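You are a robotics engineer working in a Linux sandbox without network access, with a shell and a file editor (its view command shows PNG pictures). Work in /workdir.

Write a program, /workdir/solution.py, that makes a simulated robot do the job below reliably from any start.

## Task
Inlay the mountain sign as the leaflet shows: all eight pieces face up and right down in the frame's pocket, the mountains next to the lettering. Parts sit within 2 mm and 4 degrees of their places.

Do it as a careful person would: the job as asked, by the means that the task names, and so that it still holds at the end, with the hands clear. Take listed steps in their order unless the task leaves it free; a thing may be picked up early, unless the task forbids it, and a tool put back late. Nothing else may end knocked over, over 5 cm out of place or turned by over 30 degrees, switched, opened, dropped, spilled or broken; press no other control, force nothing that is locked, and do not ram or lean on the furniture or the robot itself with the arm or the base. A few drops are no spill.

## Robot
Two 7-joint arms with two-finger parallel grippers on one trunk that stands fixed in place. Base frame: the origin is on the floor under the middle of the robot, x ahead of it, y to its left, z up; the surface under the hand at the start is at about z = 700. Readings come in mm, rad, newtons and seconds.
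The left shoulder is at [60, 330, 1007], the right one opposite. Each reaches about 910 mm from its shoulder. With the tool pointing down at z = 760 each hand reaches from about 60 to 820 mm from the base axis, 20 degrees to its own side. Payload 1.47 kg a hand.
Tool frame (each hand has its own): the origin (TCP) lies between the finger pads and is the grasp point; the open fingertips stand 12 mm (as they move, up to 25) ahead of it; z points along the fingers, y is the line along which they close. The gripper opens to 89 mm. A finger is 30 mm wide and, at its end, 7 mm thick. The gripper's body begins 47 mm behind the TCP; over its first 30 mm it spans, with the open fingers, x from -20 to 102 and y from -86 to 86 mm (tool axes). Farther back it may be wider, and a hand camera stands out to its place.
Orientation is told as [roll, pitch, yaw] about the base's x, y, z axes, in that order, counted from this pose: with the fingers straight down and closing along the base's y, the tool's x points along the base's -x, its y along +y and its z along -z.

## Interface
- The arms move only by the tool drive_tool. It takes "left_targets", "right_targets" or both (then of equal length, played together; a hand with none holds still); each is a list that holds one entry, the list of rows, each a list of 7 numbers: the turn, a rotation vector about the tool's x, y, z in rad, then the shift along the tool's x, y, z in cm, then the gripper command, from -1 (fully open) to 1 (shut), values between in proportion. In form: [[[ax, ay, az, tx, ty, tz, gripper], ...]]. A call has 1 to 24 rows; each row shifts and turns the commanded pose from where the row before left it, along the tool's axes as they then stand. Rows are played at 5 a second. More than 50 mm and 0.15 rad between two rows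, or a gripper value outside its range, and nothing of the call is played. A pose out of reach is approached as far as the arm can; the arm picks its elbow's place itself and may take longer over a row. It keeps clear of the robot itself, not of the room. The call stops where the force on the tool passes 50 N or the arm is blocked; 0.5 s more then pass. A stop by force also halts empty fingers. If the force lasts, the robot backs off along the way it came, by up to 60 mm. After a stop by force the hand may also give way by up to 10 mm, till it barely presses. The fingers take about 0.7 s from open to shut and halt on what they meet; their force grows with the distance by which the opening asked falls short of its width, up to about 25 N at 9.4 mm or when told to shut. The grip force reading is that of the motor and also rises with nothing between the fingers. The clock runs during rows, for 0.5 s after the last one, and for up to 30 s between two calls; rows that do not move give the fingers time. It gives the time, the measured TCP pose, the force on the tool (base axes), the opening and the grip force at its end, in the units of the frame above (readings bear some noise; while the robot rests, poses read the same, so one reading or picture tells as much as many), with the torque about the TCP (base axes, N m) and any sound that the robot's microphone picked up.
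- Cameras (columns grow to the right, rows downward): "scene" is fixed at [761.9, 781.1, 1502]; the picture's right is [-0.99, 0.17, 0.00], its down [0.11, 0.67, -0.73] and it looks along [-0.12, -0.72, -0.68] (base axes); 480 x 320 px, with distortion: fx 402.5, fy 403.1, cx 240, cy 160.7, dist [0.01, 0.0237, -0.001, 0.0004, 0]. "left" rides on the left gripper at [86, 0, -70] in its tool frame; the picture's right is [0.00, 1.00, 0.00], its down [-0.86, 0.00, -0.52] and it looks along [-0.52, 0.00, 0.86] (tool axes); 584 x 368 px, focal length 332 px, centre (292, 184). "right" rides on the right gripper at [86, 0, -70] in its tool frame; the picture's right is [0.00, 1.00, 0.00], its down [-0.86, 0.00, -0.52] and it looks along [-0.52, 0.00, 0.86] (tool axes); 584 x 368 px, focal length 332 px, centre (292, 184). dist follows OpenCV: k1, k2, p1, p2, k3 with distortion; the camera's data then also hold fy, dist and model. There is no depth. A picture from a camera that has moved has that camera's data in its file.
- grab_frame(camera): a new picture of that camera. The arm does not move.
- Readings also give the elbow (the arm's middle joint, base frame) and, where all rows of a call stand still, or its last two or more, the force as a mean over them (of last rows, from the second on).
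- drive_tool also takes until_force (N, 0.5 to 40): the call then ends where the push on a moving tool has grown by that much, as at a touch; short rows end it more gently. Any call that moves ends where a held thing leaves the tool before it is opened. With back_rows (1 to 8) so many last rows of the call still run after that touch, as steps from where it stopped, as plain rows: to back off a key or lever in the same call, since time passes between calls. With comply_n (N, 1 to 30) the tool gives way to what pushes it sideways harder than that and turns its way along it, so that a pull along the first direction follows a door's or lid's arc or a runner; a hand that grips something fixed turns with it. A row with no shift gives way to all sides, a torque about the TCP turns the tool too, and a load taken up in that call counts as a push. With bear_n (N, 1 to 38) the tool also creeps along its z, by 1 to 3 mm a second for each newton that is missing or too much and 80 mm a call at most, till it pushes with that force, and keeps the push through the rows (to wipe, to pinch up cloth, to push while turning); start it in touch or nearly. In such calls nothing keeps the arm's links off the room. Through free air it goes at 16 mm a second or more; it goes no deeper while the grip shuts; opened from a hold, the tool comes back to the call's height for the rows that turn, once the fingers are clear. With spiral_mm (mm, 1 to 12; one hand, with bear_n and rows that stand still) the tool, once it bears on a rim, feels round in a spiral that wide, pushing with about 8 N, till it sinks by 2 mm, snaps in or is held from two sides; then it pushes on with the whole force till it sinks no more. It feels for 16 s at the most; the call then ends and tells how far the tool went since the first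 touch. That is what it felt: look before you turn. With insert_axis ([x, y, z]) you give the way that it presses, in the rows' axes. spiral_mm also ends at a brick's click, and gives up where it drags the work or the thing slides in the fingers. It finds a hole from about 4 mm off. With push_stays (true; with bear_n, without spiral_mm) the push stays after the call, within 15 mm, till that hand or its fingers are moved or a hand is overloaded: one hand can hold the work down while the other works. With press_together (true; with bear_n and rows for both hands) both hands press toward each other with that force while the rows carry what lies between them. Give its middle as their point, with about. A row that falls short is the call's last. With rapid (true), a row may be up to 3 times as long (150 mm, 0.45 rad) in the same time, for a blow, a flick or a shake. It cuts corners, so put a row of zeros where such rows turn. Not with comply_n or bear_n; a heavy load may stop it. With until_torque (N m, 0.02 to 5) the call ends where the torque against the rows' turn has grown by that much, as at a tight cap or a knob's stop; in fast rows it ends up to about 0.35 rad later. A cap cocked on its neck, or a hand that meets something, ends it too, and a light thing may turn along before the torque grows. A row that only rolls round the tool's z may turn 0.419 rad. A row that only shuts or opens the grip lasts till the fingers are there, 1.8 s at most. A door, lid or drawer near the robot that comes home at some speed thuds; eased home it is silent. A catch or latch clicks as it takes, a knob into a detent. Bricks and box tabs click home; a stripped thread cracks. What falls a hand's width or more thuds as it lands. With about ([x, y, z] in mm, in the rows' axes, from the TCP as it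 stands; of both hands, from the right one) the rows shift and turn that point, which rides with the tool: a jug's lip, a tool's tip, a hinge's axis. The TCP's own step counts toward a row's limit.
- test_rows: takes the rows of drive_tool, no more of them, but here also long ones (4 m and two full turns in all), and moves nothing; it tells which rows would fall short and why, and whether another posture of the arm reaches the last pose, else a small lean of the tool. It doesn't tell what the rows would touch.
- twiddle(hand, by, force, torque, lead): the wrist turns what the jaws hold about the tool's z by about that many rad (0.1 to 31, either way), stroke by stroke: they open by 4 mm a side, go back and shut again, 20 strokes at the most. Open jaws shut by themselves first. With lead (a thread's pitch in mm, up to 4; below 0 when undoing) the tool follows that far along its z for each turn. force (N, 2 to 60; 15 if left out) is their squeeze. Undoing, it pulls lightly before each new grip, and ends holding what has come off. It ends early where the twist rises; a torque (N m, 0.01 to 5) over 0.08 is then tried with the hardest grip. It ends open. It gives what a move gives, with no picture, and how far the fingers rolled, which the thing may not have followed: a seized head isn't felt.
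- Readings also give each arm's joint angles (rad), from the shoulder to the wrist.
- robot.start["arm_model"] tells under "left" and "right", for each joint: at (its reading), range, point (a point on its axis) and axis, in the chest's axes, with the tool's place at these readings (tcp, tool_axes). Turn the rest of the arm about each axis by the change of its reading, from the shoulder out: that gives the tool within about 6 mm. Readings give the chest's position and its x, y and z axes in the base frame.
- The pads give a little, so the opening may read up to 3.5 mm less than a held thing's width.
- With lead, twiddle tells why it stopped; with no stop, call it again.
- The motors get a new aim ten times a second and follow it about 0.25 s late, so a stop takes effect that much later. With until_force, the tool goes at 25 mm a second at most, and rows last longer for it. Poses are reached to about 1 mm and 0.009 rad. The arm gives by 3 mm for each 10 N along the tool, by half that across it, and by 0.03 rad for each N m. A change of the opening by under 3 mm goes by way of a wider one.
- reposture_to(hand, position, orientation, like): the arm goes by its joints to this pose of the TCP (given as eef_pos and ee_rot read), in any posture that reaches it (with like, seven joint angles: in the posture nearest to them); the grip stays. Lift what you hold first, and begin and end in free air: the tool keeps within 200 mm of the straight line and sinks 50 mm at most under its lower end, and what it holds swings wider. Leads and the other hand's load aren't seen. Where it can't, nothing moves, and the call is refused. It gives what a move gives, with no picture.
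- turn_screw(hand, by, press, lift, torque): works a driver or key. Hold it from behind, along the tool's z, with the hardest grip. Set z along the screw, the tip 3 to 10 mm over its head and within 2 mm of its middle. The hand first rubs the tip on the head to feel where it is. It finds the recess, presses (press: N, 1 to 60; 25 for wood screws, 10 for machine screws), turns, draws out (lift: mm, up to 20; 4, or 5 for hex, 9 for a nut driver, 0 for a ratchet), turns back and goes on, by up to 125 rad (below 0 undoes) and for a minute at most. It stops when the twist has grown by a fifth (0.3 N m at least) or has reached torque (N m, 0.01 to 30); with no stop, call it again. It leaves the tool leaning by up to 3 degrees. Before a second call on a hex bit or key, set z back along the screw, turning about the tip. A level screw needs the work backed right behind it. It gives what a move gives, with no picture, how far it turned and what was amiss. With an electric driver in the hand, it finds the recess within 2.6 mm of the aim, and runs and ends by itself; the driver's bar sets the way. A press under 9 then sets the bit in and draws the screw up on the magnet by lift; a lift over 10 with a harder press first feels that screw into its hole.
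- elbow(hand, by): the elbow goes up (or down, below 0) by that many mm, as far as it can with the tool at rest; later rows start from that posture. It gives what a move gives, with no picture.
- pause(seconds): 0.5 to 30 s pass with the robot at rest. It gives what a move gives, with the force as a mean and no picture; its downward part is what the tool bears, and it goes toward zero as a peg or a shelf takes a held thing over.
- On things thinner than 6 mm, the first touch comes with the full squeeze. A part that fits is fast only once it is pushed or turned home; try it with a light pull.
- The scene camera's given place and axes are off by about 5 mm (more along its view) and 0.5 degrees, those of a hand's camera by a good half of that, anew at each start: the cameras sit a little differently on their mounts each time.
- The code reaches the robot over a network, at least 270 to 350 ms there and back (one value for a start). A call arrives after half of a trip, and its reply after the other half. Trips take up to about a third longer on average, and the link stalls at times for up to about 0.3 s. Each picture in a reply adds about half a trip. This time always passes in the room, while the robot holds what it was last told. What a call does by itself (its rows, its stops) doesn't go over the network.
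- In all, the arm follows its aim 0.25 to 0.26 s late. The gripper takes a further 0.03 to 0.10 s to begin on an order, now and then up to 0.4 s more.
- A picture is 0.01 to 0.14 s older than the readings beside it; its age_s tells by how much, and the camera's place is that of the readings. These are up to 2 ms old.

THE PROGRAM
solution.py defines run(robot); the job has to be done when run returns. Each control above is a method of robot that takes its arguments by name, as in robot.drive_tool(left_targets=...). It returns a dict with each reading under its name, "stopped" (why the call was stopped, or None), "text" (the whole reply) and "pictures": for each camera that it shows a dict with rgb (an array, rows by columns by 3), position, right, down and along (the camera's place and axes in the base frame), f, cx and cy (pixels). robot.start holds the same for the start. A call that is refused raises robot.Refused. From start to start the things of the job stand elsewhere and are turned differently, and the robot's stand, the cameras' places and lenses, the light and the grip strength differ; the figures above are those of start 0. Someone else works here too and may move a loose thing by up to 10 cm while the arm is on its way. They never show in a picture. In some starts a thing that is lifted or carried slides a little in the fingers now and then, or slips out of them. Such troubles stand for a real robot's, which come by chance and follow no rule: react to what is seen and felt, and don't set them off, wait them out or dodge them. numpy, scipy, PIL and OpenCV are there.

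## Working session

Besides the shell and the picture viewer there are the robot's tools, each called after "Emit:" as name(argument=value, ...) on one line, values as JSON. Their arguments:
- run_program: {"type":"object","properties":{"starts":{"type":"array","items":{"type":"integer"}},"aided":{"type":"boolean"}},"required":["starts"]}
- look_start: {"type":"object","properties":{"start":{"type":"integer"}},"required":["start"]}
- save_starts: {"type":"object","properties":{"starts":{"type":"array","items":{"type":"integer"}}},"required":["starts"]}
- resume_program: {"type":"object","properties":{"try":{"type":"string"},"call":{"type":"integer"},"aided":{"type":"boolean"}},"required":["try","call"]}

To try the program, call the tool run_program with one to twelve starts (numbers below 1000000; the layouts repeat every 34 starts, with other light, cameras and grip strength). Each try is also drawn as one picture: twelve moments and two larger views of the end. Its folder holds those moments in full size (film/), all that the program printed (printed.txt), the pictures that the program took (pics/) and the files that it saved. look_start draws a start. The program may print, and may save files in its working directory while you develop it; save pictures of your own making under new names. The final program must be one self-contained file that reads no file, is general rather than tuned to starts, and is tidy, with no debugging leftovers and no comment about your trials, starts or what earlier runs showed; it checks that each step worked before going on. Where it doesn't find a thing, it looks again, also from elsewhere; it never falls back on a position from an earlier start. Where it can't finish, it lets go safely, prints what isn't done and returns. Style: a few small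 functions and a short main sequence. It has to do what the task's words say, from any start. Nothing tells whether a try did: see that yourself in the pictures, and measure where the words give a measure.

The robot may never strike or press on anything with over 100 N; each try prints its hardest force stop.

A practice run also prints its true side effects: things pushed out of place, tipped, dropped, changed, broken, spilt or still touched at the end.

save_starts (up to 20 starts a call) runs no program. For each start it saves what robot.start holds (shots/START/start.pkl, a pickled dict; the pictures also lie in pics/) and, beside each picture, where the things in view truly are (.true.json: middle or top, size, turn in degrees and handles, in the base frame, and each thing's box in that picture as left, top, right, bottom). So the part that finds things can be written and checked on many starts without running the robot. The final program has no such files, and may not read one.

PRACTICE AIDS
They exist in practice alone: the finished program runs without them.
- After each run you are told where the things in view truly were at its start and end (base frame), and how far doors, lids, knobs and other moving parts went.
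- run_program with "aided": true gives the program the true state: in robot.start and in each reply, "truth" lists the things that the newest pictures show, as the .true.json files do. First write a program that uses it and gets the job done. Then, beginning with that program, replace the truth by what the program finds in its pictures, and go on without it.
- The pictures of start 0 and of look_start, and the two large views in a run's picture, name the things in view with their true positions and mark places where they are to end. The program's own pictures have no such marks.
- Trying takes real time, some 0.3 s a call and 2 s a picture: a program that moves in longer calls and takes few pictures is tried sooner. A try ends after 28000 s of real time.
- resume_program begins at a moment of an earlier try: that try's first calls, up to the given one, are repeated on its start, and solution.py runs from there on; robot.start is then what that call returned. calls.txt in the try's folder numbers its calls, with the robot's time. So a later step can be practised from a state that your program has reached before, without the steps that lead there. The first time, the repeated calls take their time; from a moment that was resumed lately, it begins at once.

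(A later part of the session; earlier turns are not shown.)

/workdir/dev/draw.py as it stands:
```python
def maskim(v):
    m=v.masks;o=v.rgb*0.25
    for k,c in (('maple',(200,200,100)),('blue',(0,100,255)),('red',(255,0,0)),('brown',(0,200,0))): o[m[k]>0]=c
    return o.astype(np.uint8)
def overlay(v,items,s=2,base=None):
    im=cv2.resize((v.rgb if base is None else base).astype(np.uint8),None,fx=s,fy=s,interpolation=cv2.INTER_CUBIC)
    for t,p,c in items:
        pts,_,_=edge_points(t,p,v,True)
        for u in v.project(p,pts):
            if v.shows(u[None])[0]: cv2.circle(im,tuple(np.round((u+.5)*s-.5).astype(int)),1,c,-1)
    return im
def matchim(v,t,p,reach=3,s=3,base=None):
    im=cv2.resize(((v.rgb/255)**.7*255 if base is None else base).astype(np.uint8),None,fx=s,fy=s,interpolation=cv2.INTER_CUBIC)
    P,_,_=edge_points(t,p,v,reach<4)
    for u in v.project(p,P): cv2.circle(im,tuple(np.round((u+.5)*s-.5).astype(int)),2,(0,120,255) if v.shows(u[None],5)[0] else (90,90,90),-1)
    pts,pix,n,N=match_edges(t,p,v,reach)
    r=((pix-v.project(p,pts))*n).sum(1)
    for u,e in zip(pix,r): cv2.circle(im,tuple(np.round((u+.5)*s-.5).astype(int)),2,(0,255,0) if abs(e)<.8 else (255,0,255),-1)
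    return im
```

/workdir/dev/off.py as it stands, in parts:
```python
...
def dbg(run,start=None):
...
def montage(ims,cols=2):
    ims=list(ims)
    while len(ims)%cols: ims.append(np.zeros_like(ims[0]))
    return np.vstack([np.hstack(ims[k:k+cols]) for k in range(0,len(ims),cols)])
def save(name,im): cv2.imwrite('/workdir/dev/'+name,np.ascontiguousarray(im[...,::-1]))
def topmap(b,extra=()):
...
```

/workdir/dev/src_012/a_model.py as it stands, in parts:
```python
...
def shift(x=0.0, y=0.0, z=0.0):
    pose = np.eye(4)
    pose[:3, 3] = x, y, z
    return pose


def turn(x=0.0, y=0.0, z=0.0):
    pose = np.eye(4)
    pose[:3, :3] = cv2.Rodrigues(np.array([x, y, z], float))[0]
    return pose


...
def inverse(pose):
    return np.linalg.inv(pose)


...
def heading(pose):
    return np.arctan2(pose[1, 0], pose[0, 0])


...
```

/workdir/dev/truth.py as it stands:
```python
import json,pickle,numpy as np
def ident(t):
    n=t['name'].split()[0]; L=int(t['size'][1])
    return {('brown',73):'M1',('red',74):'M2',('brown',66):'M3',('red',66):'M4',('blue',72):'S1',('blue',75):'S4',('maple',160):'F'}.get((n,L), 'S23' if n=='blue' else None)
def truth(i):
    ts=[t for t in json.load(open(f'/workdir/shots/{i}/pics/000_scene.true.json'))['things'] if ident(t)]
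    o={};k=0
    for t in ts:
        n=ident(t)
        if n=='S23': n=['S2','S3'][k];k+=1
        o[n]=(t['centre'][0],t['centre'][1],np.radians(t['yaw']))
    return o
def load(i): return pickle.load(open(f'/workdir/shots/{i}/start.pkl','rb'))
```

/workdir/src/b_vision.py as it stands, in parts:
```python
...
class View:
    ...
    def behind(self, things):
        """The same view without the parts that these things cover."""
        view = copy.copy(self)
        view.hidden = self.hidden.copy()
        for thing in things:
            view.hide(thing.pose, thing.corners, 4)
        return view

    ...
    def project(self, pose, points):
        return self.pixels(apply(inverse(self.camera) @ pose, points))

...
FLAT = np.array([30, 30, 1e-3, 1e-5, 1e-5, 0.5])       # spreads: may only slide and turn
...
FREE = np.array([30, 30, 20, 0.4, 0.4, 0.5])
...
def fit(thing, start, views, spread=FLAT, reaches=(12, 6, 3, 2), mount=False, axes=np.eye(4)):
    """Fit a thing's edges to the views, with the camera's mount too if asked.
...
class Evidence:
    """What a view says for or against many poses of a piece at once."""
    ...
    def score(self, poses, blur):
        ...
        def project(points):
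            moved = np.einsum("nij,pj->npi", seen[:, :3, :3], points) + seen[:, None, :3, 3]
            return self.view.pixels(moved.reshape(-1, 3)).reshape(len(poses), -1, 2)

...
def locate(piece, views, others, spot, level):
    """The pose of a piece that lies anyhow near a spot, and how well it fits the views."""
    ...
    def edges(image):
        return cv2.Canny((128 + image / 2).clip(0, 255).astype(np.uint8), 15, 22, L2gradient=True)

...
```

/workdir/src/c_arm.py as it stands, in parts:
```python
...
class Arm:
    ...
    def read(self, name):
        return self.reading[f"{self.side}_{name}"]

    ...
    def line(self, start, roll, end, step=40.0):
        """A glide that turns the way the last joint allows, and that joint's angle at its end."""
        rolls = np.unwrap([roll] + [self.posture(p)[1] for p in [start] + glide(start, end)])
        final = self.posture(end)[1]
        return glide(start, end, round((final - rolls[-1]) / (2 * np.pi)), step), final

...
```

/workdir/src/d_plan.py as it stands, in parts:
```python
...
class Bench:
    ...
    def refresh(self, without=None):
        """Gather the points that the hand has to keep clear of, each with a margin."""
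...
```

```bash
cd /workdir; sed -n 10,24p runs/015_start4/printed.txt | cut -c1-200;  sed -n 41,178p runs/015_start4/printed.txt | grep -v -E "found|  at " | cut -c1-200; cat dev/t9.py
```

```text
[75 92s] frame [0.71 0.44 0.00 0.00 0.92 0.00 0.00 0.65 0.00 0.00 0.00 0.00 0.00 0.00 0.00 0.00 0.82 0.00 0.00 0.00 0.00 0.00] <645.0 -102.6 701.6 yaw -150.6 tilt 0.0,-0.0>
[77 113s]   at right <654.8 -105.9 862.2 az 164.9 z 0.19,-0.05> stretch 529 roll 0.77/0.90
[80 117s]   at right <647.0 -159.8 850.5 az 90.3 z 0.00,0.15> stretch 532 roll 1.70/1.77
[84 121s] mount 0.88 <643.1 -97.1 699.9 yaw -150.7 tilt 0.0,0.0>
[86 128s] touched -0.46 [0.20 -0.60 0.50] stopped in row 14 (right hand): the force on the tool changed by as mu
[87 130s] calibrated right 0.88 <-1.4 -5.0 1.1 yaw 0.1 tilt 0.0,0.1> <643.1 -97.1 699.4 yaw -150.7 tilt 0.0,0.0>
[87 130s] found blue sky piece 2 0.92 <690.3 235.3 699.4 yaw -130.0 tilt -0.0,0.0>
[87 130s] found blue sky piece 4 0.91 <544.7 31.4 699.4 yaw -132.0 tilt -0.0,-0.0>
[87 130s] found blue sky piece 3 0.89 <716.3 50.9 699.4 yaw -130.4 tilt -0.0,-0.0>
[87 130s] found brown mountain piece 3 0.88 <447.4 11.3 699.4 yaw -144.6 tilt -0.0,0.0>
[87 130s] found red mountain piece 2 0.88 <604.9 174.5 699.4 yaw -139.4 tilt -0.0,0.0>
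[87 130s] found blue sky piece 1 0.86 <390.5 -71.3 699.4 yaw -150.0 tilt -0.0,-0.0>
[87 130s] found brown mountain piece 1 0.81 <450.9 -154.0 699.4 yaw -121.2 tilt 0.0,-0.0>
[87 130s] found red mountain piece 4 0.76 <813.9 -32.2 699.4 yaw -135.1 tilt -0.0,0.0>
[87 130s] PLAN brown mountain piece 1 right 0.18 39.70 57.70 <-2.6 -9.9 42.6 az 90.0 z 0.00,0.00> None
[112 187s] PLAN brown mountain piece 1 right 0.18 39.70 57.70 <-2.6 -9.9 42.6 az 90.0 z 0.00,0.00> None
[115 196s]   track brown mountain piece 1 [0.95] <-0.4 0.4 0.0 yaw 0.1 tilt -0.0,-0.0>
[119 205s] gripped 39.40 39.70 <0.2 0.1 -0.6 yaw 0.1 tilt 0.0,0.1> [0.30 -0.10 0.70]
[121 208s]   watch brown mountain piece 1 0.72 <-0.9 1.2 0.1 yaw 0.0 tilt 0.0,0.4>
[121 208s]   slid? 0.85 0.84 <-0.7 1.1 0.3 yaw 0.1 tilt -0.1,0.7>
[123 212s]   watch brown mountain piece 1 0.80 <0.3 0.1 -0.0 yaw 0.0 tilt -0.0,0.4>
[123 212s]   track frame [0.98] <-0.0 -0.2 0.1 yaw -0.0 tilt 0.0,0.0>
[127 218s]   watch brown mountain piece 1 0.72 <-0.3 -0.1 0.0 yaw 0.0 tilt 0.0,0.1>
[127 218s]   slid? 0.77 1.25 <-0.4 -0.9 0.6 yaw 0.0 tilt -0.1,-0.8>
[127 218s]   track frame [0.62 0.62] <0.1 0.0 0.0 yaw -0.0 tilt 0.0,0.0>
[130 222s] aimed <1.2 1.0 2.3 yaw 0.0 tilt -0.2,-0.0> 4.90 [0.50 -0.30 -0.20] False
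[131 224s] entered <1.6 1.2 -4.2 yaw 0.0 tilt -0.2,-0.0> -1.60 [-0.40 -0.20 -0.70] False
[132 226s] rested <-0.4 0.7 -2.3 yaw 0.0 tilt -0.2,0.2> 0.26 [-0.30 -0.70 -1.40] False
[136 234s] touched -0.19 [-0.80 -0.30 0.10] stopped in row 13 (right hand): the force on the tool changed by as mu
[147 256s] mount 1.00 <644.6 -97.0 699.5 yaw -150.7 tilt 0.0,0.0>
[147 256s] calibrated left 1.00 <2.3 1.2 -4.3 yaw 0.0 tilt 0.1,-0.2> <644.6 -97.0 699.5 yaw -150.7 tilt 0.0,0.0>
[147 256s] PLAN red mountain piece 2 left 1.47 39.70 57.70 <1.5 -0.5 43.6 az 90.0 z 0.00,0.07> None
[152 266s]   track red mountain piece 2 [1.00] <-0.5 0.9 0.0 yaw -0.1 tilt 0.0,-0.0>
[157 276s] gripped 39.70 39.70 <0.4 0.2 -0.4 yaw 0.0 tilt 0.0,0.2> [0.20 0.20 -0.10]
[159 279s]   watch red mountain piece 2 0.85 <-0.3 0.9 0.0 yaw -0.0 tilt -0.0,0.1>
[161 283s]   watch red mountain piece 2 0.89 <0.0 0.1 0.0 yaw -0.0 tilt 0.0,0.7>
[161 283s]   track frame [1.00] <0.5 -0.6 0.1 yaw -0.0 tilt 0.0,-0.0>
[163 287s] entered <1.1 1.9 15.9 yaw 0.0 tilt -0.0,0.4> 18.36 [-0.20 0.40 -0.20] True
[165 289s]   watch red mountain piece 2 0.83 <-0.1 -0.0 -0.0 yaw 0.0 tilt 0.0,0.0>
[165 289s]   track frame [0.92] <-0.0 0.2 0.1 yaw 0.1 tilt 0.0,0.0>
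[167 293s] entered <2.3 1.4 16.0 yaw -0.1 tilt -0.1,0.4> 18.56 [0.70 -0.40 1.00] True
[169 294s]   watch red mountain piece 2 0.85 <-0.0 -0.0 -0.0 yaw 0.0 tilt 0.0,-0.0>
[169 294s]   track frame [0.96] <0.0 -0.1 -0.1 yaw -0.1 tilt -0.0,0.0>
[171 298s] entered <1.7 2.1 16.2 yaw 0.1 tilt -0.5,0.0> 18.84 [0.20 -0.20 0.00] True
[173 300s]   watch red mountain piece 2 0.85 <-0.0 0.0 -0.0 yaw 0.0 tilt -0.0,0.0>
[173 300s]   track frame [0.96] <-0.1 -0.0 0.0 yaw 0.0 tilt 0.0,0.0>
[178 307s] entered <2.5 3.0 16.3 yaw -0.0 tilt 0.2,0.2> 18.91 [-0.10 -1.00 1.10] True
Looking again: the red mountain piece 2 does not go into its slot.
[183 321s] laid <-0.3 -0.1 0.3 yaw 0.0 tilt -0.2,-0.1>
[188 328s] frame [0.96 0.00 0.00] <643.7 -97.5 699.7 yaw -150.7 tilt -0.0,-0.0>
[197 341s] located red mountain piece 2 0.91 <618.0 111.7 699.8 yaw -150.7 tilt 1.7,-0.8> <-58.3 -182.6 -12.9 yaw -0.0 tilt 1.7,-0.8>
[197 341s] PLAN red mountain piece 2 left 0.79 39.70 57.70 <1.5 -0.5 43.6 az 90.0 z 0.00,0.07> None
[200 353s]   track red mountain piece 2 [1.00] <-0.7 0.9 0.0 yaw 0.3 tilt 0.0,0.0>
[204 362s] gripped 39.70 39.70 <-0.4 -0.1 0.1 yaw -0.2 tilt -0.1,0.1> [0.00 0.30 -0.20]
[206 365s]   watch red mountain piece 2 0.89 <-0.3 0.4 0.0 yaw -0.0 tilt 0.0,0.1>
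[208 368s]   watch red mountain piece 2 0.85 <0.1 -0.1 0.0 yaw 0.0 tilt 0.0,0.6>
[208 368s]   track frame [1.00] <-0.6 -0.5 -0.0 yaw -0.0 tilt 0.0,0.0>
[211 374s] entered <1.4 2.1 16.4 yaw -0.1 tilt 0.0,0.3> 18.43 [-0.10 -1.20 0.50] True
[213 375s]   watch red mountain piece 2 0.79 <-0.0 0.0 -0.0 yaw 0.0 tilt 0.0,0.1>
[213 375s]   track frame [0.98] <-0.1 -0.2 0.0 yaw 0.0 tilt 0.0,0.0>
[215 379s] entered <3.4 1.6 16.4 yaw -0.0 tilt -0.2,0.3> 18.44 [-0.30 0.30 0.20] True
[217 381s]   watch red mountain piece 2 0.79 <0.0 0.1 -0.0 yaw 0.0 tilt 0.0,0.1>
[217 381s]   track frame [0.98] <0.0 0.2 0.0 yaw 0.0 tilt 0.0,0.0>
[219 385s] entered <1.4 2.1 16.7 yaw -0.1 tilt -0.3,-0.0> 18.82 [0.90 -0.50 0.80] True
[221 386s]   watch red mountain piece 2 0.79 <0.0 0.0 -0.0 yaw 0.0 tilt 0.0,0.0>
[221 386s]   track frame [0.97] <0.0 -0.1 0.0 yaw 0.0 tilt 0.0,0.0>
[224 391s] entered <1.6 1.4 16.5 yaw -0.1 tilt 0.1,0.3> 18.66 [0.80 0.70 0.30] True
Looking again: the red mountain piece 2 does not go into its slot.
  STOP stopped in row 5 (left hand): the held thing left the tool; the commanded pose is now the measured one
Looking again: the red mountain piece 2 slipped out of the fingers.
[233 410s] frame [0.96 0.00 0.00] <643.7 -97.5 699.7 yaw -150.7 tilt -0.0,0.0>
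[242 424s] PLAN red mountain piece 2 left 0.79 39.70 57.70 <1.5 -0.5 43.6 az -90.0 z -0.00,0.07> None
[247 439s]   track red mountain piece 2 [0.82] <-0.5 0.1 0.0 yaw 0.0 tilt -0.0,-0.0>
[253 450s] gripped 39.60 39.70 <-0.5 0.3 -0.2 yaw 0.1 tilt -0.3,-0.0> [-0.10 0.60 0.30]
[255 453s]   watch red mountain piece 2 0.86 <0.8 -0.6 0.0 yaw 0.0 tilt -0.0,-0.4>
[257 457s]   watch red mountain piece 2 0.86 <0.0 -0.2 0.0 yaw 0.0 tilt -0.0,-0.4>
[257 457s]   track frame [0.99] <-0.7 -0.2 0.0 yaw -0.0 tilt 0.0,0.0>
[262 464s] entered <2.5 1.2 16.2 yaw -0.1 tilt -0.1,-0.1> 18.13 [0.40 0.00 0.90] True
[264 466s]   watch red mountain piece 2 0.85 <0.0 -0.1 0.0 yaw 0.0 tilt -0.0,-0.3>
[264 466s]   track frame [1.00] <-0.5 0.1 -0.1 yaw -0.0 tilt -0.0,0.0>
[266 469s] entered <2.7 2.3 16.2 yaw 0.0 tilt -0.3,-0.5> 18.04 [0.80 -0.40 -0.50] True
[268 471s]   watch red mountain piece 2 0.88 <-0.0 -0.1 0.0 yaw 0.0 tilt -0.0,-0.3>
[268 471s]   track frame [1.00] <0.2 -0.1 -0.0 yaw -0.1 tilt -0.0,-0.0>
[270 475s] entered <2.6 1.8 16.6 yaw 0.1 tilt 0.3,-0.1> 18.29 [0.30 0.70 0.80] True
[272 476s]   watch red mountain piece 2 0.88 <-0.0 -0.1 0.0 yaw 0.0 tilt -0.0,-0.2>
[272 476s]   track frame [1.00] <0.2 0.1 0.0 yaw 0.1 tilt 0.0,0.0>
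[274 480s] entered <1.5 0.7 16.4 yaw 0.1 tilt -0.2,0.0> 18.03 [-1.20 0.30 1.10] True
Looking again: the red mountain piece 2 does not go into its slot.
[279 495s] laid <0.9 -0.3 0.6 yaw 0.0 tilt -0.1,0.0>
[285 505s] frame [0.94 0.00 0.00] <644.1 -97.4 699.7 yaw -150.7 tilt 0.0,0.0>
[295 528s] PLAN red mountain piece 2 right 0.60 39.70 57.70 <1.5 0.5 43.6 az 90.0 z -0.00,-0.07> None
[298 533s]   track red mountain piece 2 [0.91] <0.9 -0.7 0.0 yaw -0.3 tilt -0.0,0.0>
[304 544s] gripped 39.50 39.70 <0.2 -0.2 0.1 yaw -0.2 tilt -0.1,0.0> [-0.40 0.00 0.40]
[306 547s]   watch red mountain piece 2 0.84 <-0.5 1.2 0.0 yaw 0.0 tilt 0.0,-0.2>
[308 551s]   watch red mountain piece 2 0.76 <-0.3 -1.1 -0.0 yaw 0.0 tilt 0.0,0.2>
[308 551s]   track frame [0.99] <0.5 -1.4 0.1 yaw 0.1 tilt 0.0,0.0>
[312 557s]   watch red mountain piece 2 0.80 <0.0 -0.1 -0.0 yaw 0.0 tilt 0.0,-0.2>
[312 557s]   track frame [0.93] <-0.1 0.3 -0.0 yaw 0.1 tilt 0.0,0.0>
[313 559s] aimed <-0.4 1.7 1.8 yaw -0.2 tilt -0.1,-0.1> 3.78 [-0.70 0.10 0.20] False
[314 562s] entered <-1.2 2.0 -2.4 yaw -0.3 tilt -0.2,-0.0> -0.41 [-1.20 -0.50 3.00] False
[315 564s] rested <-0.7 0.0 -2.2 yaw -0.2 tilt -0.1,0.1> -0.18 [0.80 -1.90 2.10] False
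[319 572s] touched -0.69 [-0.40 -0.50 0.80] stopped in row 13 (right hand): the force on the tool changed by as mu
[320 574s] PLAN brown mountain piece 3 right 0.00 39.70 57.70 <-1.2 0.0 42.6 az 90.0 z 0.00,0.00> None
exec(open('/workdir/dev/off.py').read())
def show(run,ns,name):
    b,V,d=dbg(run); ims=[]
    th={t.name:t for t in [b.frame,*b.pieces]}
    for k,nm,p0,p1 in d['tracks']:
        v=V[k]
        if v.n in ns and nm!='frame':
            t=th[nm]; a=v.arm; a.mount=d['views'][k]['mount']
            for p in (p0,p1):
                im=matchim(v,t,p,3,3)
                c=v.project(p,t.corners).mean(0)*3
                x0=int(np.clip(c[0]-330,0,im.shape[1]-660)); y0=int(np.clip(c[1]-330,0,im.shape[0]-660))
                ims.append(im[y0:y0+660,x0:x0+660])
    save(name,montage(ims,2))
if __name__=='__main__':
    show(sys.argv[1],list(map(int,sys.argv[2:])),'a.png')
```

```bash
cd /workdir; sed -n 221,285p runs/015_start3/printed.txt | grep -v -E "found|  at " | cut -c1-200; echo; sed -n 102,108p runs/015_start3/printed.txt | cut -c1-200; echo; sed -n 137,200p runs/015_start17/printed.txt | grep -v -E "found" | cut -c1-200
```

```text
[411 764s] PLAN blue sky piece 3 right 0.40 39.70 57.70 <1.3 4.9 36.6 az 90.0 z 0.00,0.00> None
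[415 770s]   track blue sky piece 3 [0.79 0.77] <-0.4 -0.5 -0.0 yaw 0.7 tilt -0.0,0.0>
[421 781s] gripped 39.90 39.70 <0.9 0.1 1.5 yaw -0.2 tilt -0.1,0.0> [-0.40 0.60 -0.80]
[423 784s]   watch blue sky piece 3 0.67 <-1.2 0.5 0.1 yaw -0.0 tilt 0.0,0.4>
[423 784s]   slid? 0.87 2.07 <-1.6 1.7 -1.0 yaw -0.2 tilt -0.1,1.6>
[425 788s]   watch blue sky piece 3 0.66 <0.2 0.3 0.0 yaw 0.0 tilt -0.0,0.4>
[425 788s]   slid? 0.89 1.64 <-0.1 1.4 -1.0 yaw 0.0 tilt -0.0,1.4>
[425 788s]   track frame [0.98] <-0.3 -0.9 -0.0 yaw 0.1 tilt 0.0,-0.0>
[431 797s]   watch blue sky piece 3 0.74 <-0.5 -0.1 0.0 yaw -0.0 tilt -0.0,0.4>
[431 797s]   slid? 0.38 18.88 <-0.0 1.8 -0.1 yaw 0.0 tilt 0.0,-6.1>
[431 797s]   track frame [1.00] <0.1 0.3 0.0 yaw 0.0 tilt -0.0,0.0>
[433 801s] aimed <-0.0 -0.6 2.0 yaw 0.1 tilt -0.1,0.3> 2.04 [1.80 -0.60 0.70] False
[434 803s] entered <-1.1 -1.4 0.0 yaw 0.1 tilt -0.2,0.3> 0.04 [1.70 -1.80 0.90] False
[436 805s]   watch blue sky piece 3 0.78 <0.1 0.1 -0.0 yaw 0.0 tilt 0.0,0.1>
[436 805s]   track frame [1.00] <0.2 -1.2 -0.0 yaw -0.1 tilt 0.0,0.0>
[439 810s]   watch blue sky piece 3 0.69 <-0.1 -0.0 -0.0 yaw -0.0 tilt -0.0,0.0>
[439 810s]   slid? 0.31 24.34 <0.3 2.3 -0.0 yaw 0.0 tilt 0.1,-8.4>
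[439 810s]   track frame [0.98] <-0.1 -0.3 -0.0 yaw -0.0 tilt 0.0,0.0>
[443 816s] aimed <-0.9 -3.1 1.9 yaw -0.4 tilt -0.2,0.5> 1.94 [3.70 -1.80 0.40] False
[444 818s] entered <-0.2 -3.8 -0.0 yaw -0.2 tilt 0.2,0.3> -0.00 [-0.50 -1.30 1.00] True
[446 820s]   watch blue sky piece 3 0.85 <-0.1 0.0 -0.0 yaw 0.0 tilt -0.0,0.1>
[446 820s]   track frame [1.00] <0.9 -3.6 0.0 yaw -0.1 tilt 0.0,0.0>
[451 827s]   watch blue sky piece 3 0.67 <0.2 0.1 -0.0 yaw 0.0 tilt -0.0,-0.1>
[451 827s]   slid? 0.40 14.32 <0.5 2.4 -1.0 yaw 0.1 tilt 0.1,-4.7>
[451 827s]   track frame [1.00] <0.0 -0.0 -0.0 yaw -0.0 tilt 0.0,-0.0>
[455 833s] aimed <0.2 -2.3 1.4 yaw -0.0 tilt 0.1,0.2> 1.45 [3.00 -1.10 -0.40] False
[456 835s] entered <-0.2 -2.6 0.0 yaw -0.1 tilt 0.1,0.2> 0.07 [2.20 -1.90 1.50] False
[458 837s]   watch blue sky piece 3 0.91 <-0.2 0.0 -0.1 yaw 0.0 tilt -0.0,0.1>
[458 837s]   track frame [1.00] <1.9 -4.9 0.0 yaw -0.5 tilt -0.0,0.0>
[464 845s]   watch blue sky piece 3 0.70 <0.1 -0.2 -0.1 yaw 0.0 tilt 0.0,-0.4>
[464 845s]   slid? 0.43 19.36 <0.3 -1.2 2.7 yaw 0.3 tilt 0.2,-9.0>
[464 845s]   track frame [1.00] <0.0 -0.1 0.0 yaw -0.1 tilt 0.0,0.0>
[468 852s] aimed <-1.4 -1.2 1.9 yaw -0.3 tilt 0.2,0.2> 2.13 [1.80 -3.40 0.20] False
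[469 854s] entered <-1.6 -1.0 -0.0 yaw -0.1 tilt 0.3,0.1> 0.20 [1.00 -0.80 0.10] True
Looking again: the blue sky piece 3 does not go into its slot.
[474 870s] laid <-0.8 -0.5 0.4 yaw -0.2 tilt -0.3,0.0>
[479 877s] frame [0.83 0.00] <623.0 -89.6 699.5 yaw -132.6 tilt 0.0,-0.0>
[488 889s] PLAN blue sky piece 3 right 0.00 39.70 57.70 <1.3 4.9 36.6 az 90.0 z 0.00,0.00> None
[491 894s]   track blue sky piece 3 [0.85] <-0.1 -0.2 -0.0 yaw 0.1 tilt -0.0,0.0>
[497 905s] gripped 39.40 39.70 <-0.0 0.3 0.4 yaw -0.0 tilt -0.3,0.3> [-0.60 0.30 -0.10]
[499 908s]   watch blue sky piece 3 0.74 <-1.4 0.3 0.1 yaw 0.0 tilt 0.0,0.6>
[499 908s]   slid? 0.88 2.19 <-1.8 1.8 -1.2 yaw -0.3 tilt -0.2,2.2>
[501 912s]   watch blue sky piece 3 0.74 <0.2 0.4 0.0 yaw 0.0 tilt -0.0,0.2>
[501 912s]   slid? 0.89 1.38 <0.1 1.5 -1.0 yaw -0.0 tilt -0.0,1.1>
[501 912s]   track frame [1.00] <0.1 -0.6 -0.0 yaw 0.0 tilt 0.0,-0.0>
[506 920s]   watch blue sky piece 3 0.60 <-0.5 -0.3 -0.0 yaw -0.0 tilt -0.0,-0.1>
[506 920s]   slid? 0.36 32.69 <0.0 1.1 1.6 yaw -0.0 tilt 0.0,-11.9>
[506 920s]   track frame [0.98] <-0.1 -0.0 -0.0 yaw 0.0 tilt 0.0,-0.0>
[509 925s] aimed <0.2 -0.8 2.3 yaw -0.1 tilt 0.1,0.4> 3.60 [3.90 -1.00 -0.10] False
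[510 927s] entered <0.7 -0.6 -1.3 yaw -0.1 tilt 0.0,0.4> -0.01 [3.30 -0.30 0.60] False
[511 929s] rested <0.3 -0.7 -1.2 yaw -0.0 tilt 0.2,0.2> 0.06 [-0.30 -1.60 1.90] False
[515 937s] touched -0.22 [0.00 0.50 0.60] stopped in row 13 (right hand): the force on the tool changed by as mu
[516 939s] PLAN blue sky piece 4 right 0.00 39.70 57.70 <-2.1 9.5 36.6 az 90.0 z 0.00,0.00> None

[214 374s] PLAN brown mountain piece 3 right 0.00 39.70 57.70 <-1.2 0.0 42.6 az 90.0 z 0.00,0.00> None
[217 377s]   track brown mountain piece 3 [1.00] <0.2 -0.0 0.0 yaw 0.3 tilt -0.0,0.0>
[221 386s] gripped 0.00 39.70 <-0.3 0.0 0.0 yaw -0.1 tilt 0.1,0.2> [1.00 0.40 0.20]
[223 391s]   at right <506.2 -1.5 802.5 az -28.8 z -0.00,0.01> stretch 479 roll -2.01/-1.92
Looking again: the fingers missed the brown mountain piece 3.
[225 394s]   at right <555.2 -17.5 957.9 az -45.2 z -0.00,-0.00> stretch 547 roll -1.79/-1.74
[226 394s] frame [0.90 0.00 0.00] <632.9 -96.1 699.5 yaw -132.0 tilt 0.0,-0.0>

[268 517s] PLAN blue sky piece 2 right 2.56 39.70 57.70 <-2.1 6.2 40.3 az 90.0 z 0.00,0.34> None
[270 522s]   at right <610.2 112.6 795.9 az -42.9 z 0.25,-0.23> stretch 625 roll -1.45/-1.38
[271 522s]   track blue sky piece 2 [0.84] <1.5 -0.7 0.0 yaw 0.3 tilt 0.0,0.0>
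[275 531s] gripped 39.50 39.70 <0.1 0.4 -0.3 yaw 0.2 tilt -0.1,0.2> [-0.80 0.80 -0.30]
[276 534s]   at right <608.4 111.2 800.5 az -42.4 z 0.25,-0.23> stretch 621 roll -1.46/-1.38
[277 534s]   watch blue sky piece 2 0.73 <0.5 -1.2 -0.0 yaw -0.0 tilt -0.0,0.4>
[277 534s]   slid? 0.92 2.20 <0.9 0.4 -1.0 yaw 0.3 tilt 0.1,1.3>
[278 538s]   at right <695.3 -132.5 803.2 az -43.2 z 0.25,-0.23> stretch 556 roll -1.72/-1.62
[279 538s]   watch blue sky piece 2 0.73 <0.0 -0.1 0.0 yaw -0.0 tilt -0.0,0.0>
[279 538s]   slid? 0.88 2.02 <0.3 1.7 -1.0 yaw 0.3 tilt 0.0,0.9>
[279 538s]   track frame [1.00] <1.5 0.6 -0.0 yaw 0.1 tilt 0.0,-0.0>
[284 545s]   watch blue sky piece 2 0.66 <0.1 0.2 -0.0 yaw 0.0 tilt -0.0,-0.5>
[284 545s]   slid? 0.44 13.90 <-0.5 1.2 4.7 yaw 0.2 tilt 0.1,0.7>
[284 545s]   track frame [1.00] <-0.0 0.0 -0.0 yaw 0.0 tilt 0.0,-0.0>
[287 550s] aimed <0.4 -1.5 1.7 yaw 0.2 tilt 0.1,-0.0> 3.89 [0.70 -1.60 -0.60] False
[288 553s] entered <0.6 -1.8 -2.2 yaw 0.2 tilt 0.1,-0.0> -0.01 [0.50 -0.70 0.60] True
[289 555s] rested <0.5 -1.2 -1.9 yaw 0.2 tilt 0.1,-0.1> 0.30 [-0.10 1.20 -1.30] False
[292 560s]   at right <689.3 -135.9 773.0 az -87.7 z 0.00,-0.14> stretch 594 roll -1.19/-1.11
[293 564s] touched -0.30 [0.60 -0.60 -0.10] stopped in row 13 (right hand): the force on the tool changed by as mu
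Looking again: no clear way.
[296 570s]   at right <621.3 -3.6 956.5 az -74.9 z -0.00,0.00> stretch 606 roll -1.31/-1.21
[297 570s] frame [0.80 0.00] <645.7 -112.2 699.6 yaw -133.0 tilt -0.0,-0.0>
[299 574s]   at right <736.4 -21.3 896.9 az -134.8 z 0.40,0.40> stretch 556 roll -0.75/-0.56
[302 580s]   at right <655.5 50.8 861.0 az -15.3 z 0.33,-0.09> stretch 585 roll -2.04/-1.91
[305 586s]   at right <756.0 -11.4 929.1 az -119.7 z 0.24,0.42> stretch 612 roll -0.91/-0.77
[307 592s]   at right <309.0 -344.3 1042.3 az -140.0 z -0.00,-0.00> stretch 332 roll -0.76/-0.83
[307 592s] PLAN blue sky piece 3 left 3.67 39.70 57.70 <1.3 -0.1 40.3 az -90.0 z -0.00,0.34> None
[309 598s]   at left <750.0 29.7 796.3 az 138.1 z 0.25,-0.23> stretch 602 roll 0.47/0.45
[310 598s]   track blue sky piece 3 [0.80] <-0.8 -1.1 -0.0 yaw -0.4 tilt 0.0,-0.0>
[314 606s] gripped 39.60 39.70 <1.1 0.2 -0.3 yaw 0.2 tilt 0.2,-0.1> [-0.60 -0.60 0.30]
[315 609s]   at left <749.2 30.7 799.0 az 137.6 z 0.25,-0.23> stretch 601 roll 0.48/0.46
[316 609s]   watch blue sky piece 3 0.69 <-0.1 -0.9 0.0 yaw -0.0 tilt 0.0,0.5>
[316 609s]   slid? 0.92 12.14 <0.8 3.3 1.1 yaw -0.0 tilt 0.1,-1.7>
[317 612s]   at left <658.3 -154.2 803.2 az 136.8 z 0.27,-0.26> stretch 608 roll 0.11/0.13
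[318 612s]   watch blue sky piece 3 0.68 <0.1 0.1 0.0 yaw -0.0 tilt 0.0,-0.1>
[318 612s]   slid? 0.92 2.51 <0.1 0.2 1.1 yaw -0.0 tilt 0.0,-2.0>
[318 612s]   track frame [0.95] <-1.3 -1.2 0.0 yaw -0.2 tilt -0.0,0.0>
[322 618s]   watch blue sky piece 3 0.89 <0.0 -0.0 0.0 yaw 0.0 tilt 0.0,0.2>
[322 618s]   track frame [0.96] <0.3 0.2 0.1 yaw 0.1 tilt -0.0,0.0>
[326 624s] aimed <0.0 -1.6 2.6 yaw -0.2 tilt -0.1,0.5> 3.87 [1.30 -3.60 3.00] False
[327 627s] entered <-0.3 -1.1 -1.6 yaw -0.2 tilt -0.3,0.5> -0.33 [0.40 -1.80 4.60] False
[328 628s] rested <-0.2 -1.1 -1.6 yaw -0.1 tilt -0.3,0.4> -0.32 [1.20 -0.80 2.90] False
Looking again: no room for the fingertips.
[333 641s]   at left <618.8 -8.9 949.0 az -75.0 z 0.00,0.00> stretch 607 roll -2.38/-2.20
[334 641s] frame [0.83 0.19 0.00] <643.3 -109.1 699.7 yaw -133.4 tilt -0.0,-0.0>
[344 651s] located blue sky piece 3 1.00 <679.9 -124.7 731.3 yaw -66.3 tilt -41.8,-11.1> <-32.5 0.1 18.6 yaw 67.1 tilt -41.8,-11.1>
[345 661s]   at left <309.4 346.8 1040.1 az -29.7 z -0.00,0.00> stretch 330 roll -2.56/-2.82
[346 662s] PLAN blue sky piece 3 right 1.71 52.42 70.42 <-19.8 -5.3 26.1 az -153.4 z 0.43,0.21> <474.9 -55.6 699.7 yaw -133.4 tilt 0.0,0.0>
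[348 668s]   at right <697.5 -150.1 818.8 az 146.5 z -0.19,0.32> stretch 619 roll 0.65/0.74
[353 678s] gripped 0.00 52.42 <-0.2 0.1 0.4 yaw 0.1 tilt -0.2,-0.1> [0.00 0.00 -0.30]
[355 682s]   at right <695.9 -148.0 820.1 az 146.6 z -0.19,0.32> stretch 618 roll 0.65/0.74
Looking again: the fingers missed the blue sky piece 3.
[357 687s]   at right <695.8 -209.2 956.8 az 120.0 z -0.00,0.00> stretch 604 roll 1.23/1.26
[358 687s] frame [0.79 0.00 0.00 0.00] <643.3 -110.4 699.7 yaw -133.3 tilt 0.0,0.0>
[360 692s]   at right <700.1 -110.1 900.8 az -135.0 z 0.14,0.14> stretch 571 roll -0.54/-0.36
[363 698s]   at right <698.4 -207.5 882.3 az 105.2 z -0.04,0.14> stretch 591 roll 1.39/1.41
[366 703s]   at right <661.4 -102.5 928.2 az 120.1 z 0.24,-0.41> stretch 578 roll 1.76/1.75
[367 703s] located blue sky piece 3 0.87 <657.1 -148.2 712.9 yaw -132.9 tilt 0.8,-1.4> <-0.6 -1.2 0.2 yaw 0.4 tilt 0.8,-1.4>
Looking again: no clear way.
[369 714s]   at right <637.5 -223.1 957.1 az 89.9 z 0.00,0.00> stretch 548 roll 1.76/1.73
[370 714s] frame [0.61 0.48 0.00 0.00] <643.2 -110.2 699.7 yaw -133.3 tilt 0.0,-0.0>
```

```bash
cd /workdir; cat > /tmp/q.py <<'E'
exec(open('/workdir/dev/off.py').read())
ims=[]
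for r in ('015_start17','015_start5'):
    b,V,d=dbg(r); ims.append(topmap(b)[100:1000,150:1050]); print(len(b.others))
save('a.png',np.hstack(ims))
E
python3 /tmp/q.py
```

```text
5437
8760
```

View /workdir/dev/a.png

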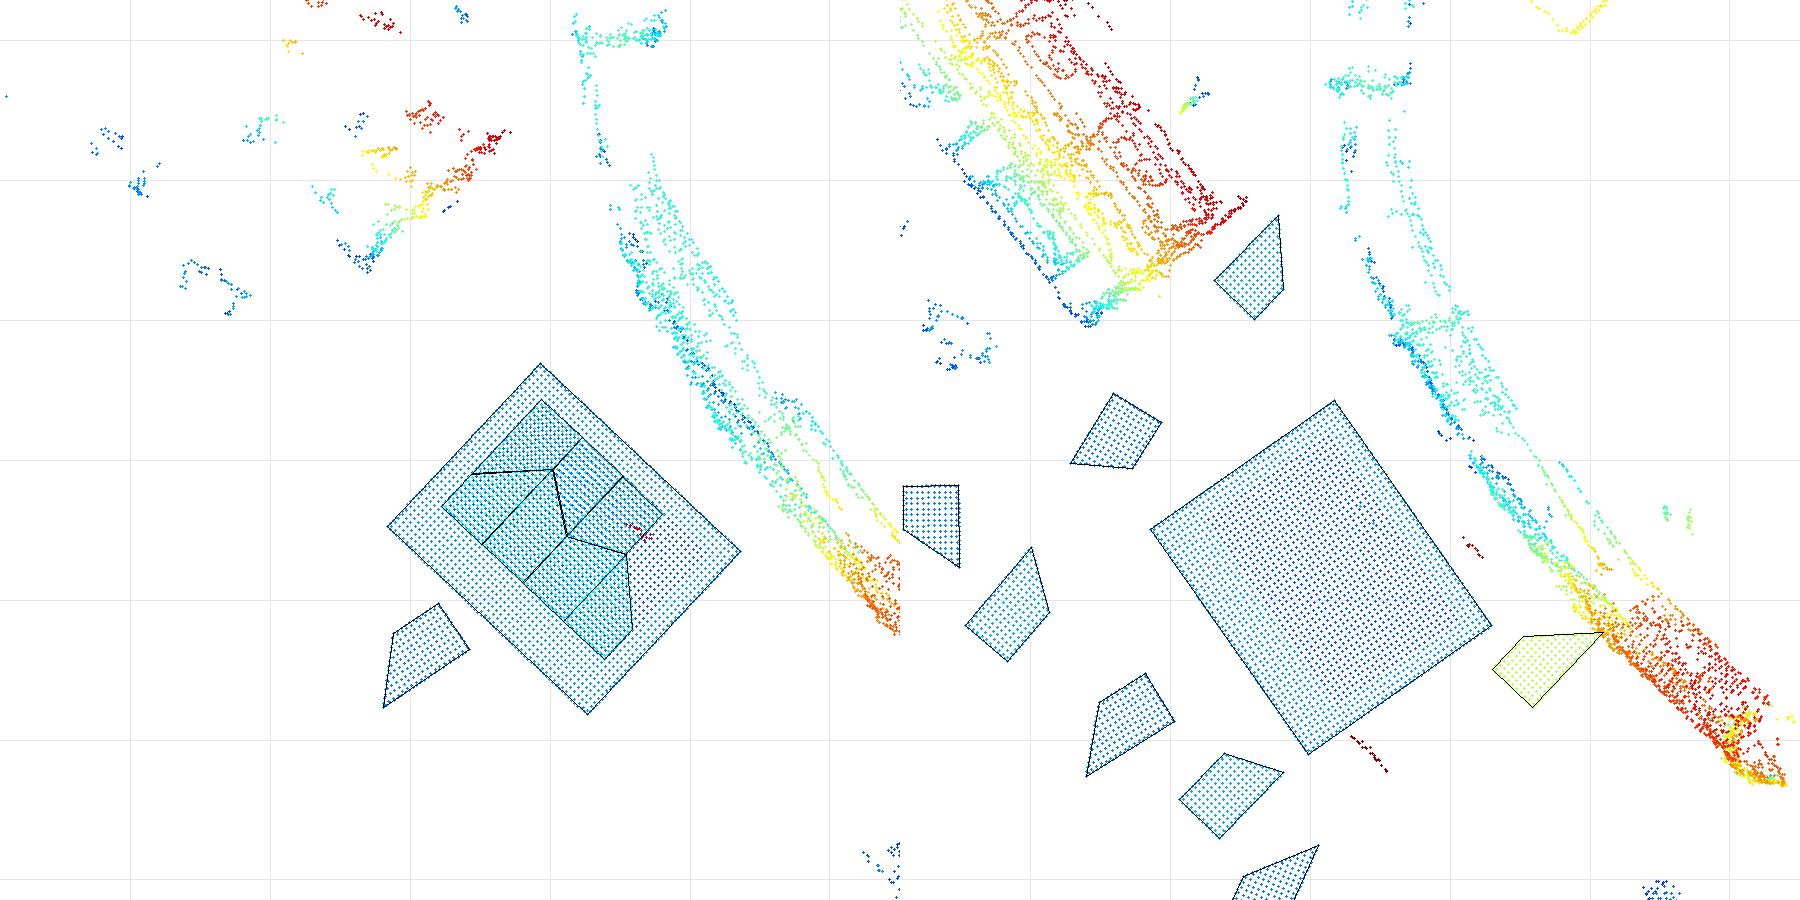

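```bash
cd /workdir; cat dev/draw.py; cat > /tmp/q.py <<'E'
exec(open('/workdir/dev/off.py').read())
b,V,d=dbg('015_start4')
th={t.name:t for t in [b.frame,*b.pieces]}
M1,M2=b.pieces[:2]; ims=[]
for k,nm,p0,p1 in d['tracks']:
    v=V[k]
    if nm=='red mountain piece 2': held=p1
    if nm=='frame' and v.n in (161,165,208,257,308,312):
        v.arm.mount=d['views'][k]['mount']; M2.pose=held
        w=v.behind([M2])
        p,s=fit(M1,p1@M1.slot,[w],FLAT,(12,6,4,3,2))
        print(v.n,v.arm.side,round(s,2),(inverse(p1@M1.slot)@p)[:3,3],np.degrees(heading(inverse(p1@M1.slot)@p)).round(1), 'frame',p1[:2,3])
        if v.n in (165,312):
            im=cv2.resize(v.rgb.astype(np.uint8),None,fx=2,fy=2,interpolation=cv2.INTER_CUBIC)
            for t,pp,c in ((M1,p1@M1.slot,(0,255,0)),(M2,held,(255,255,0)),(b.frame,p1,(0,255,255))):
                for a_,b_,_,_ in t.edges[::3]+t.lips:
                    q=(v.project(pp,np.array([a_,b_]))+.5)*2-.5
                    cv2.line(im,tuple((q[0]*8).astype(int)),tuple((q[1]*8).astype(int)),c,1,cv2.LINE_AA,3)
            ims.append(im)
save('a.png',montage(ims,1))
E
python3 /tmp/q.py
```

```text
def maskim(v):
    m=v.masks;o=v.rgb*0.25
    for k,c in (('maple',(200,200,100)),('blue',(0,100,255)),('red',(255,0,0)),('brown',(0,200,0))): o[m[k]>0]=c
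    return o.astype(np.uint8)
def overlay(v,items,s=2,base=None):
    im=cv2.resize((v.rgb if base is None else base).astype(np.uint8),None,fx=s,fy=s,interpolation=cv2.INTER_CUBIC)
    for t,p,c in items:
        pts,_,_=edge_points(t,p,v,True)
        for u in v.project(p,pts):
            if v.shows(u[None])[0]: cv2.circle(im,tuple(np.round((u+.5)*s-.5).astype(int)),1,c,-1)
    return im
def matchim(v,t,p,reach=3,s=3,base=None):
    im=cv2.resize(((v.rgb/255)**.7*255 if base is None else base).astype(np.uint8),None,fx=s,fy=s,interpolation=cv2.INTER_CUBIC)
    P,_,_=edge_points(t,p,v,reach<4)
    for u in v.project(p,P): cv2.circle(im,tuple(np.round((u+.5)*s-.5).astype(int)),2,(0,120,255) if v.shows(u[None],5)[0] else (90,90,90),-1)
    pts,pix,n,N=match_edges(t,p,v,reach)
    r=((pix-v.project(p,pts))*n).sum(1)
    for u,e in zip(pix,r): cv2.circle(im,tuple(np.round((u+.5)*s-.5).astype(int)),2,(0,255,0) if abs(e)<.8 else (255,0,255),-1)
    return im
161 left 0.32 [ 6.13  1.59 -0.  ] -2.8 frame [643.89 -96.8 ]
165 left 0.5 [5.27 2.86 0.  ] 0.2 frame [643.99 -96.98]
208 left 0.74 [5.36 1.2  0.  ] 0.6 frame [643.93 -96.82]
257 left 0.88 [ 5.52 -0.28  0.  ] 0.5 frame [644.2  -97.02]
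308 right 0.97 [5.28 2.1  0.  ] 0.0 frame [642.9  -96.43]
312 right 0.75 [3.43 2.26 0.  ] 1.0 frame [643.16 -96.63]
```

View /workdir/dev/a.png

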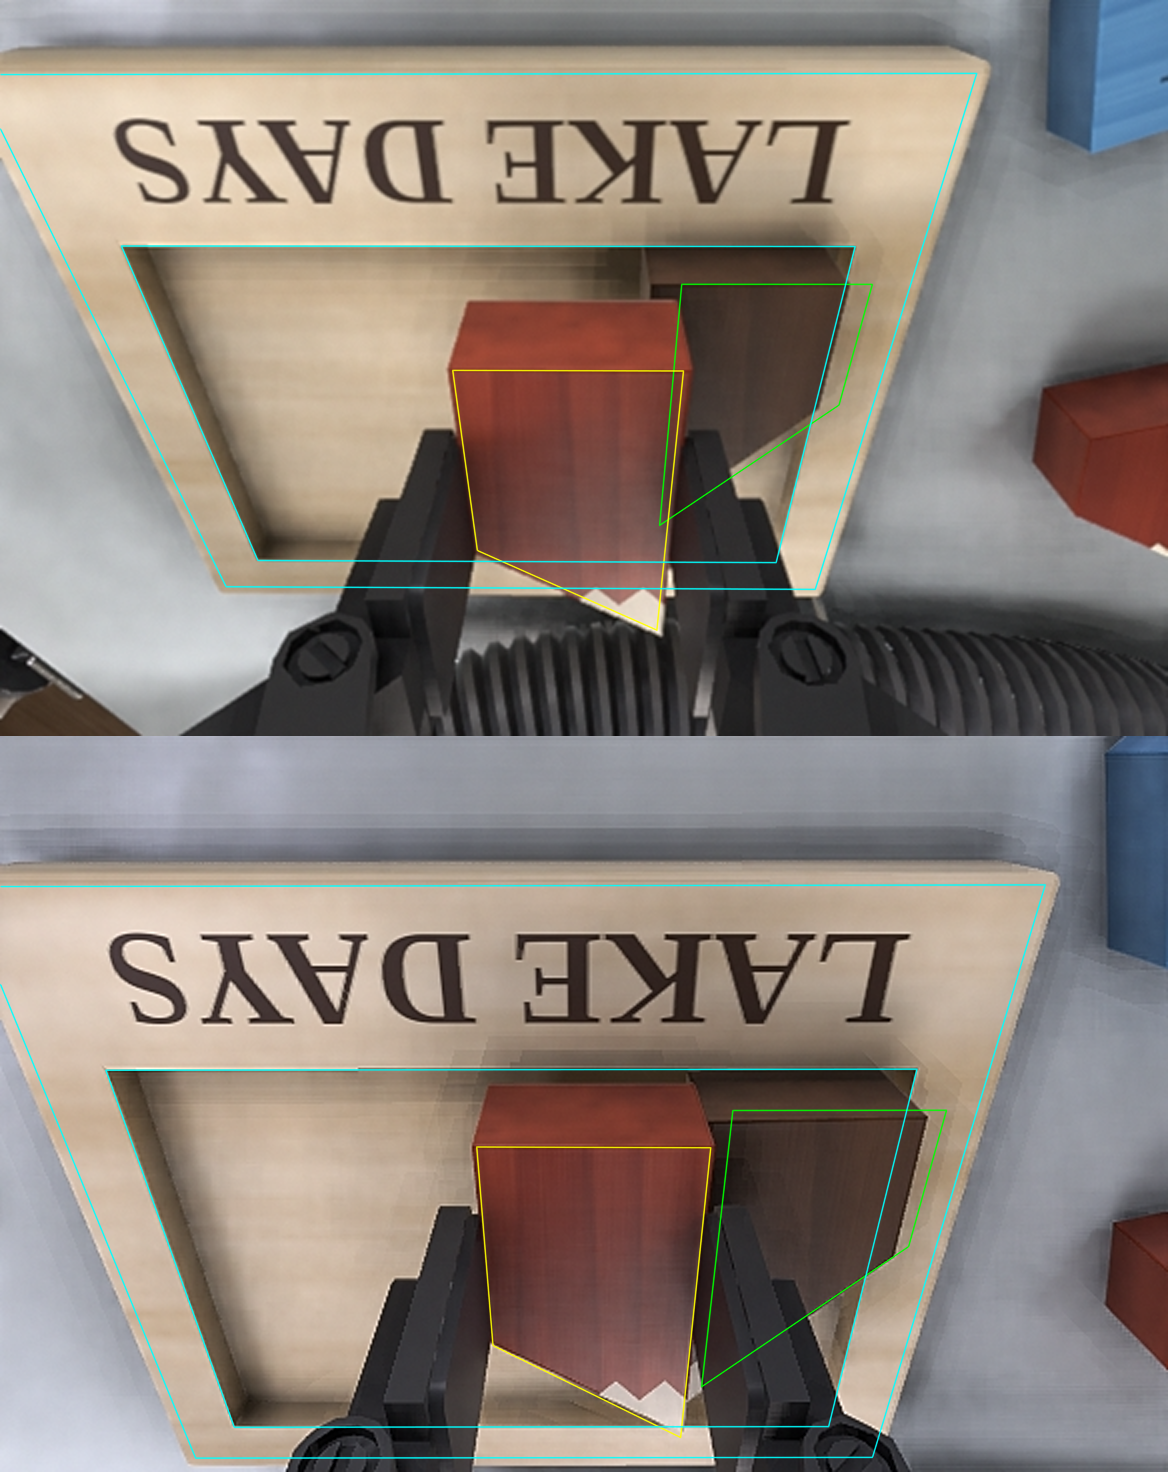

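```bash
cd /workdir; cat > /tmp/q.py <<'E'
exec(open('/workdir/dev/off.py').read())
b,V,d=dbg('015_start17')
print([(k,v.n) for k,v in enumerate(V) if 330<v.n<370])
ks=[k for k,v in enumerate(V) if 334<v.n<=344]
for p in b.pieces[:6]: p.inlaid=True
b.frame.pose=shift(643.3,-109.1,699.7)@turn(z=np.radians(-133.4)); b.refresh()
piece=b.pieces[6]; views=[V[k] for k in ks]
others=[t for t in [b.frame,*b.pieces] if t is not piece]
slot=b.frame.pose@piece.slot
pose,s=locate(piece,views,others,slot[:2,3],b.level)
print(s,pose)
face=copy.copy(piece); face.edges=piece.edges[::3]
p2,s2=fit(face,slot,views,FREE,(4,3,2)); print(s2,inverse(slot)@p2)
ev=[Evidence(v,piece,others) for v in views]
for p in (pose,p2): print([e.score(p[None],1.5) for e in ev])
def wire(v,items,s=2):
    im=cv2.resize(v.rgb.astype(np.uint8),None,fx=s,fy=s,interpolation=cv2.INTER_CUBIC)
    for t,pp,c in items:
        for a_,b_,_,_ in t.edges[::3]+t.lips:
            q=(v.project(pp,np.array([a_,b_]))+.5)*s-.5
            cv2.line(im,tuple((q[0]*8).astype(int)),tuple((q[1]*8).astype(int)),c,1,cv2.LINE_AA,3)
    return im[100:600,300:900]
save('a.png',montage([wire(v,[(piece,pose,(255,255,0)),(piece,p2,(0,255,0))]) for v in views],3))
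E
python3 /tmp/q.py
```

```text
[(68, 334), (69, 337), (70, 340), (71, 344), (72, 358), (73, 361), (74, 364), (75, 367)]
0.8333333333333334 [[  -0.64   -0.56    0.52  679.51]
 [   0.29   -0.8    -0.52 -135.43]
 [   0.71   -0.18    0.68  722.3 ]
 [   0.      0.      0.      1.  ]]
0.9814814814814815 [[ 1.    0.01 -0.02 -0.45]
 [-0.01  1.    0.05 -0.76]
 [ 0.02 -0.05  1.    0.25]
 [ 0.    0.    0.    1.  ]]
[array([0.89]), array([0.94]), array([0.92])]
[array([0.77]), array([0.78]), array([0.93])]
```

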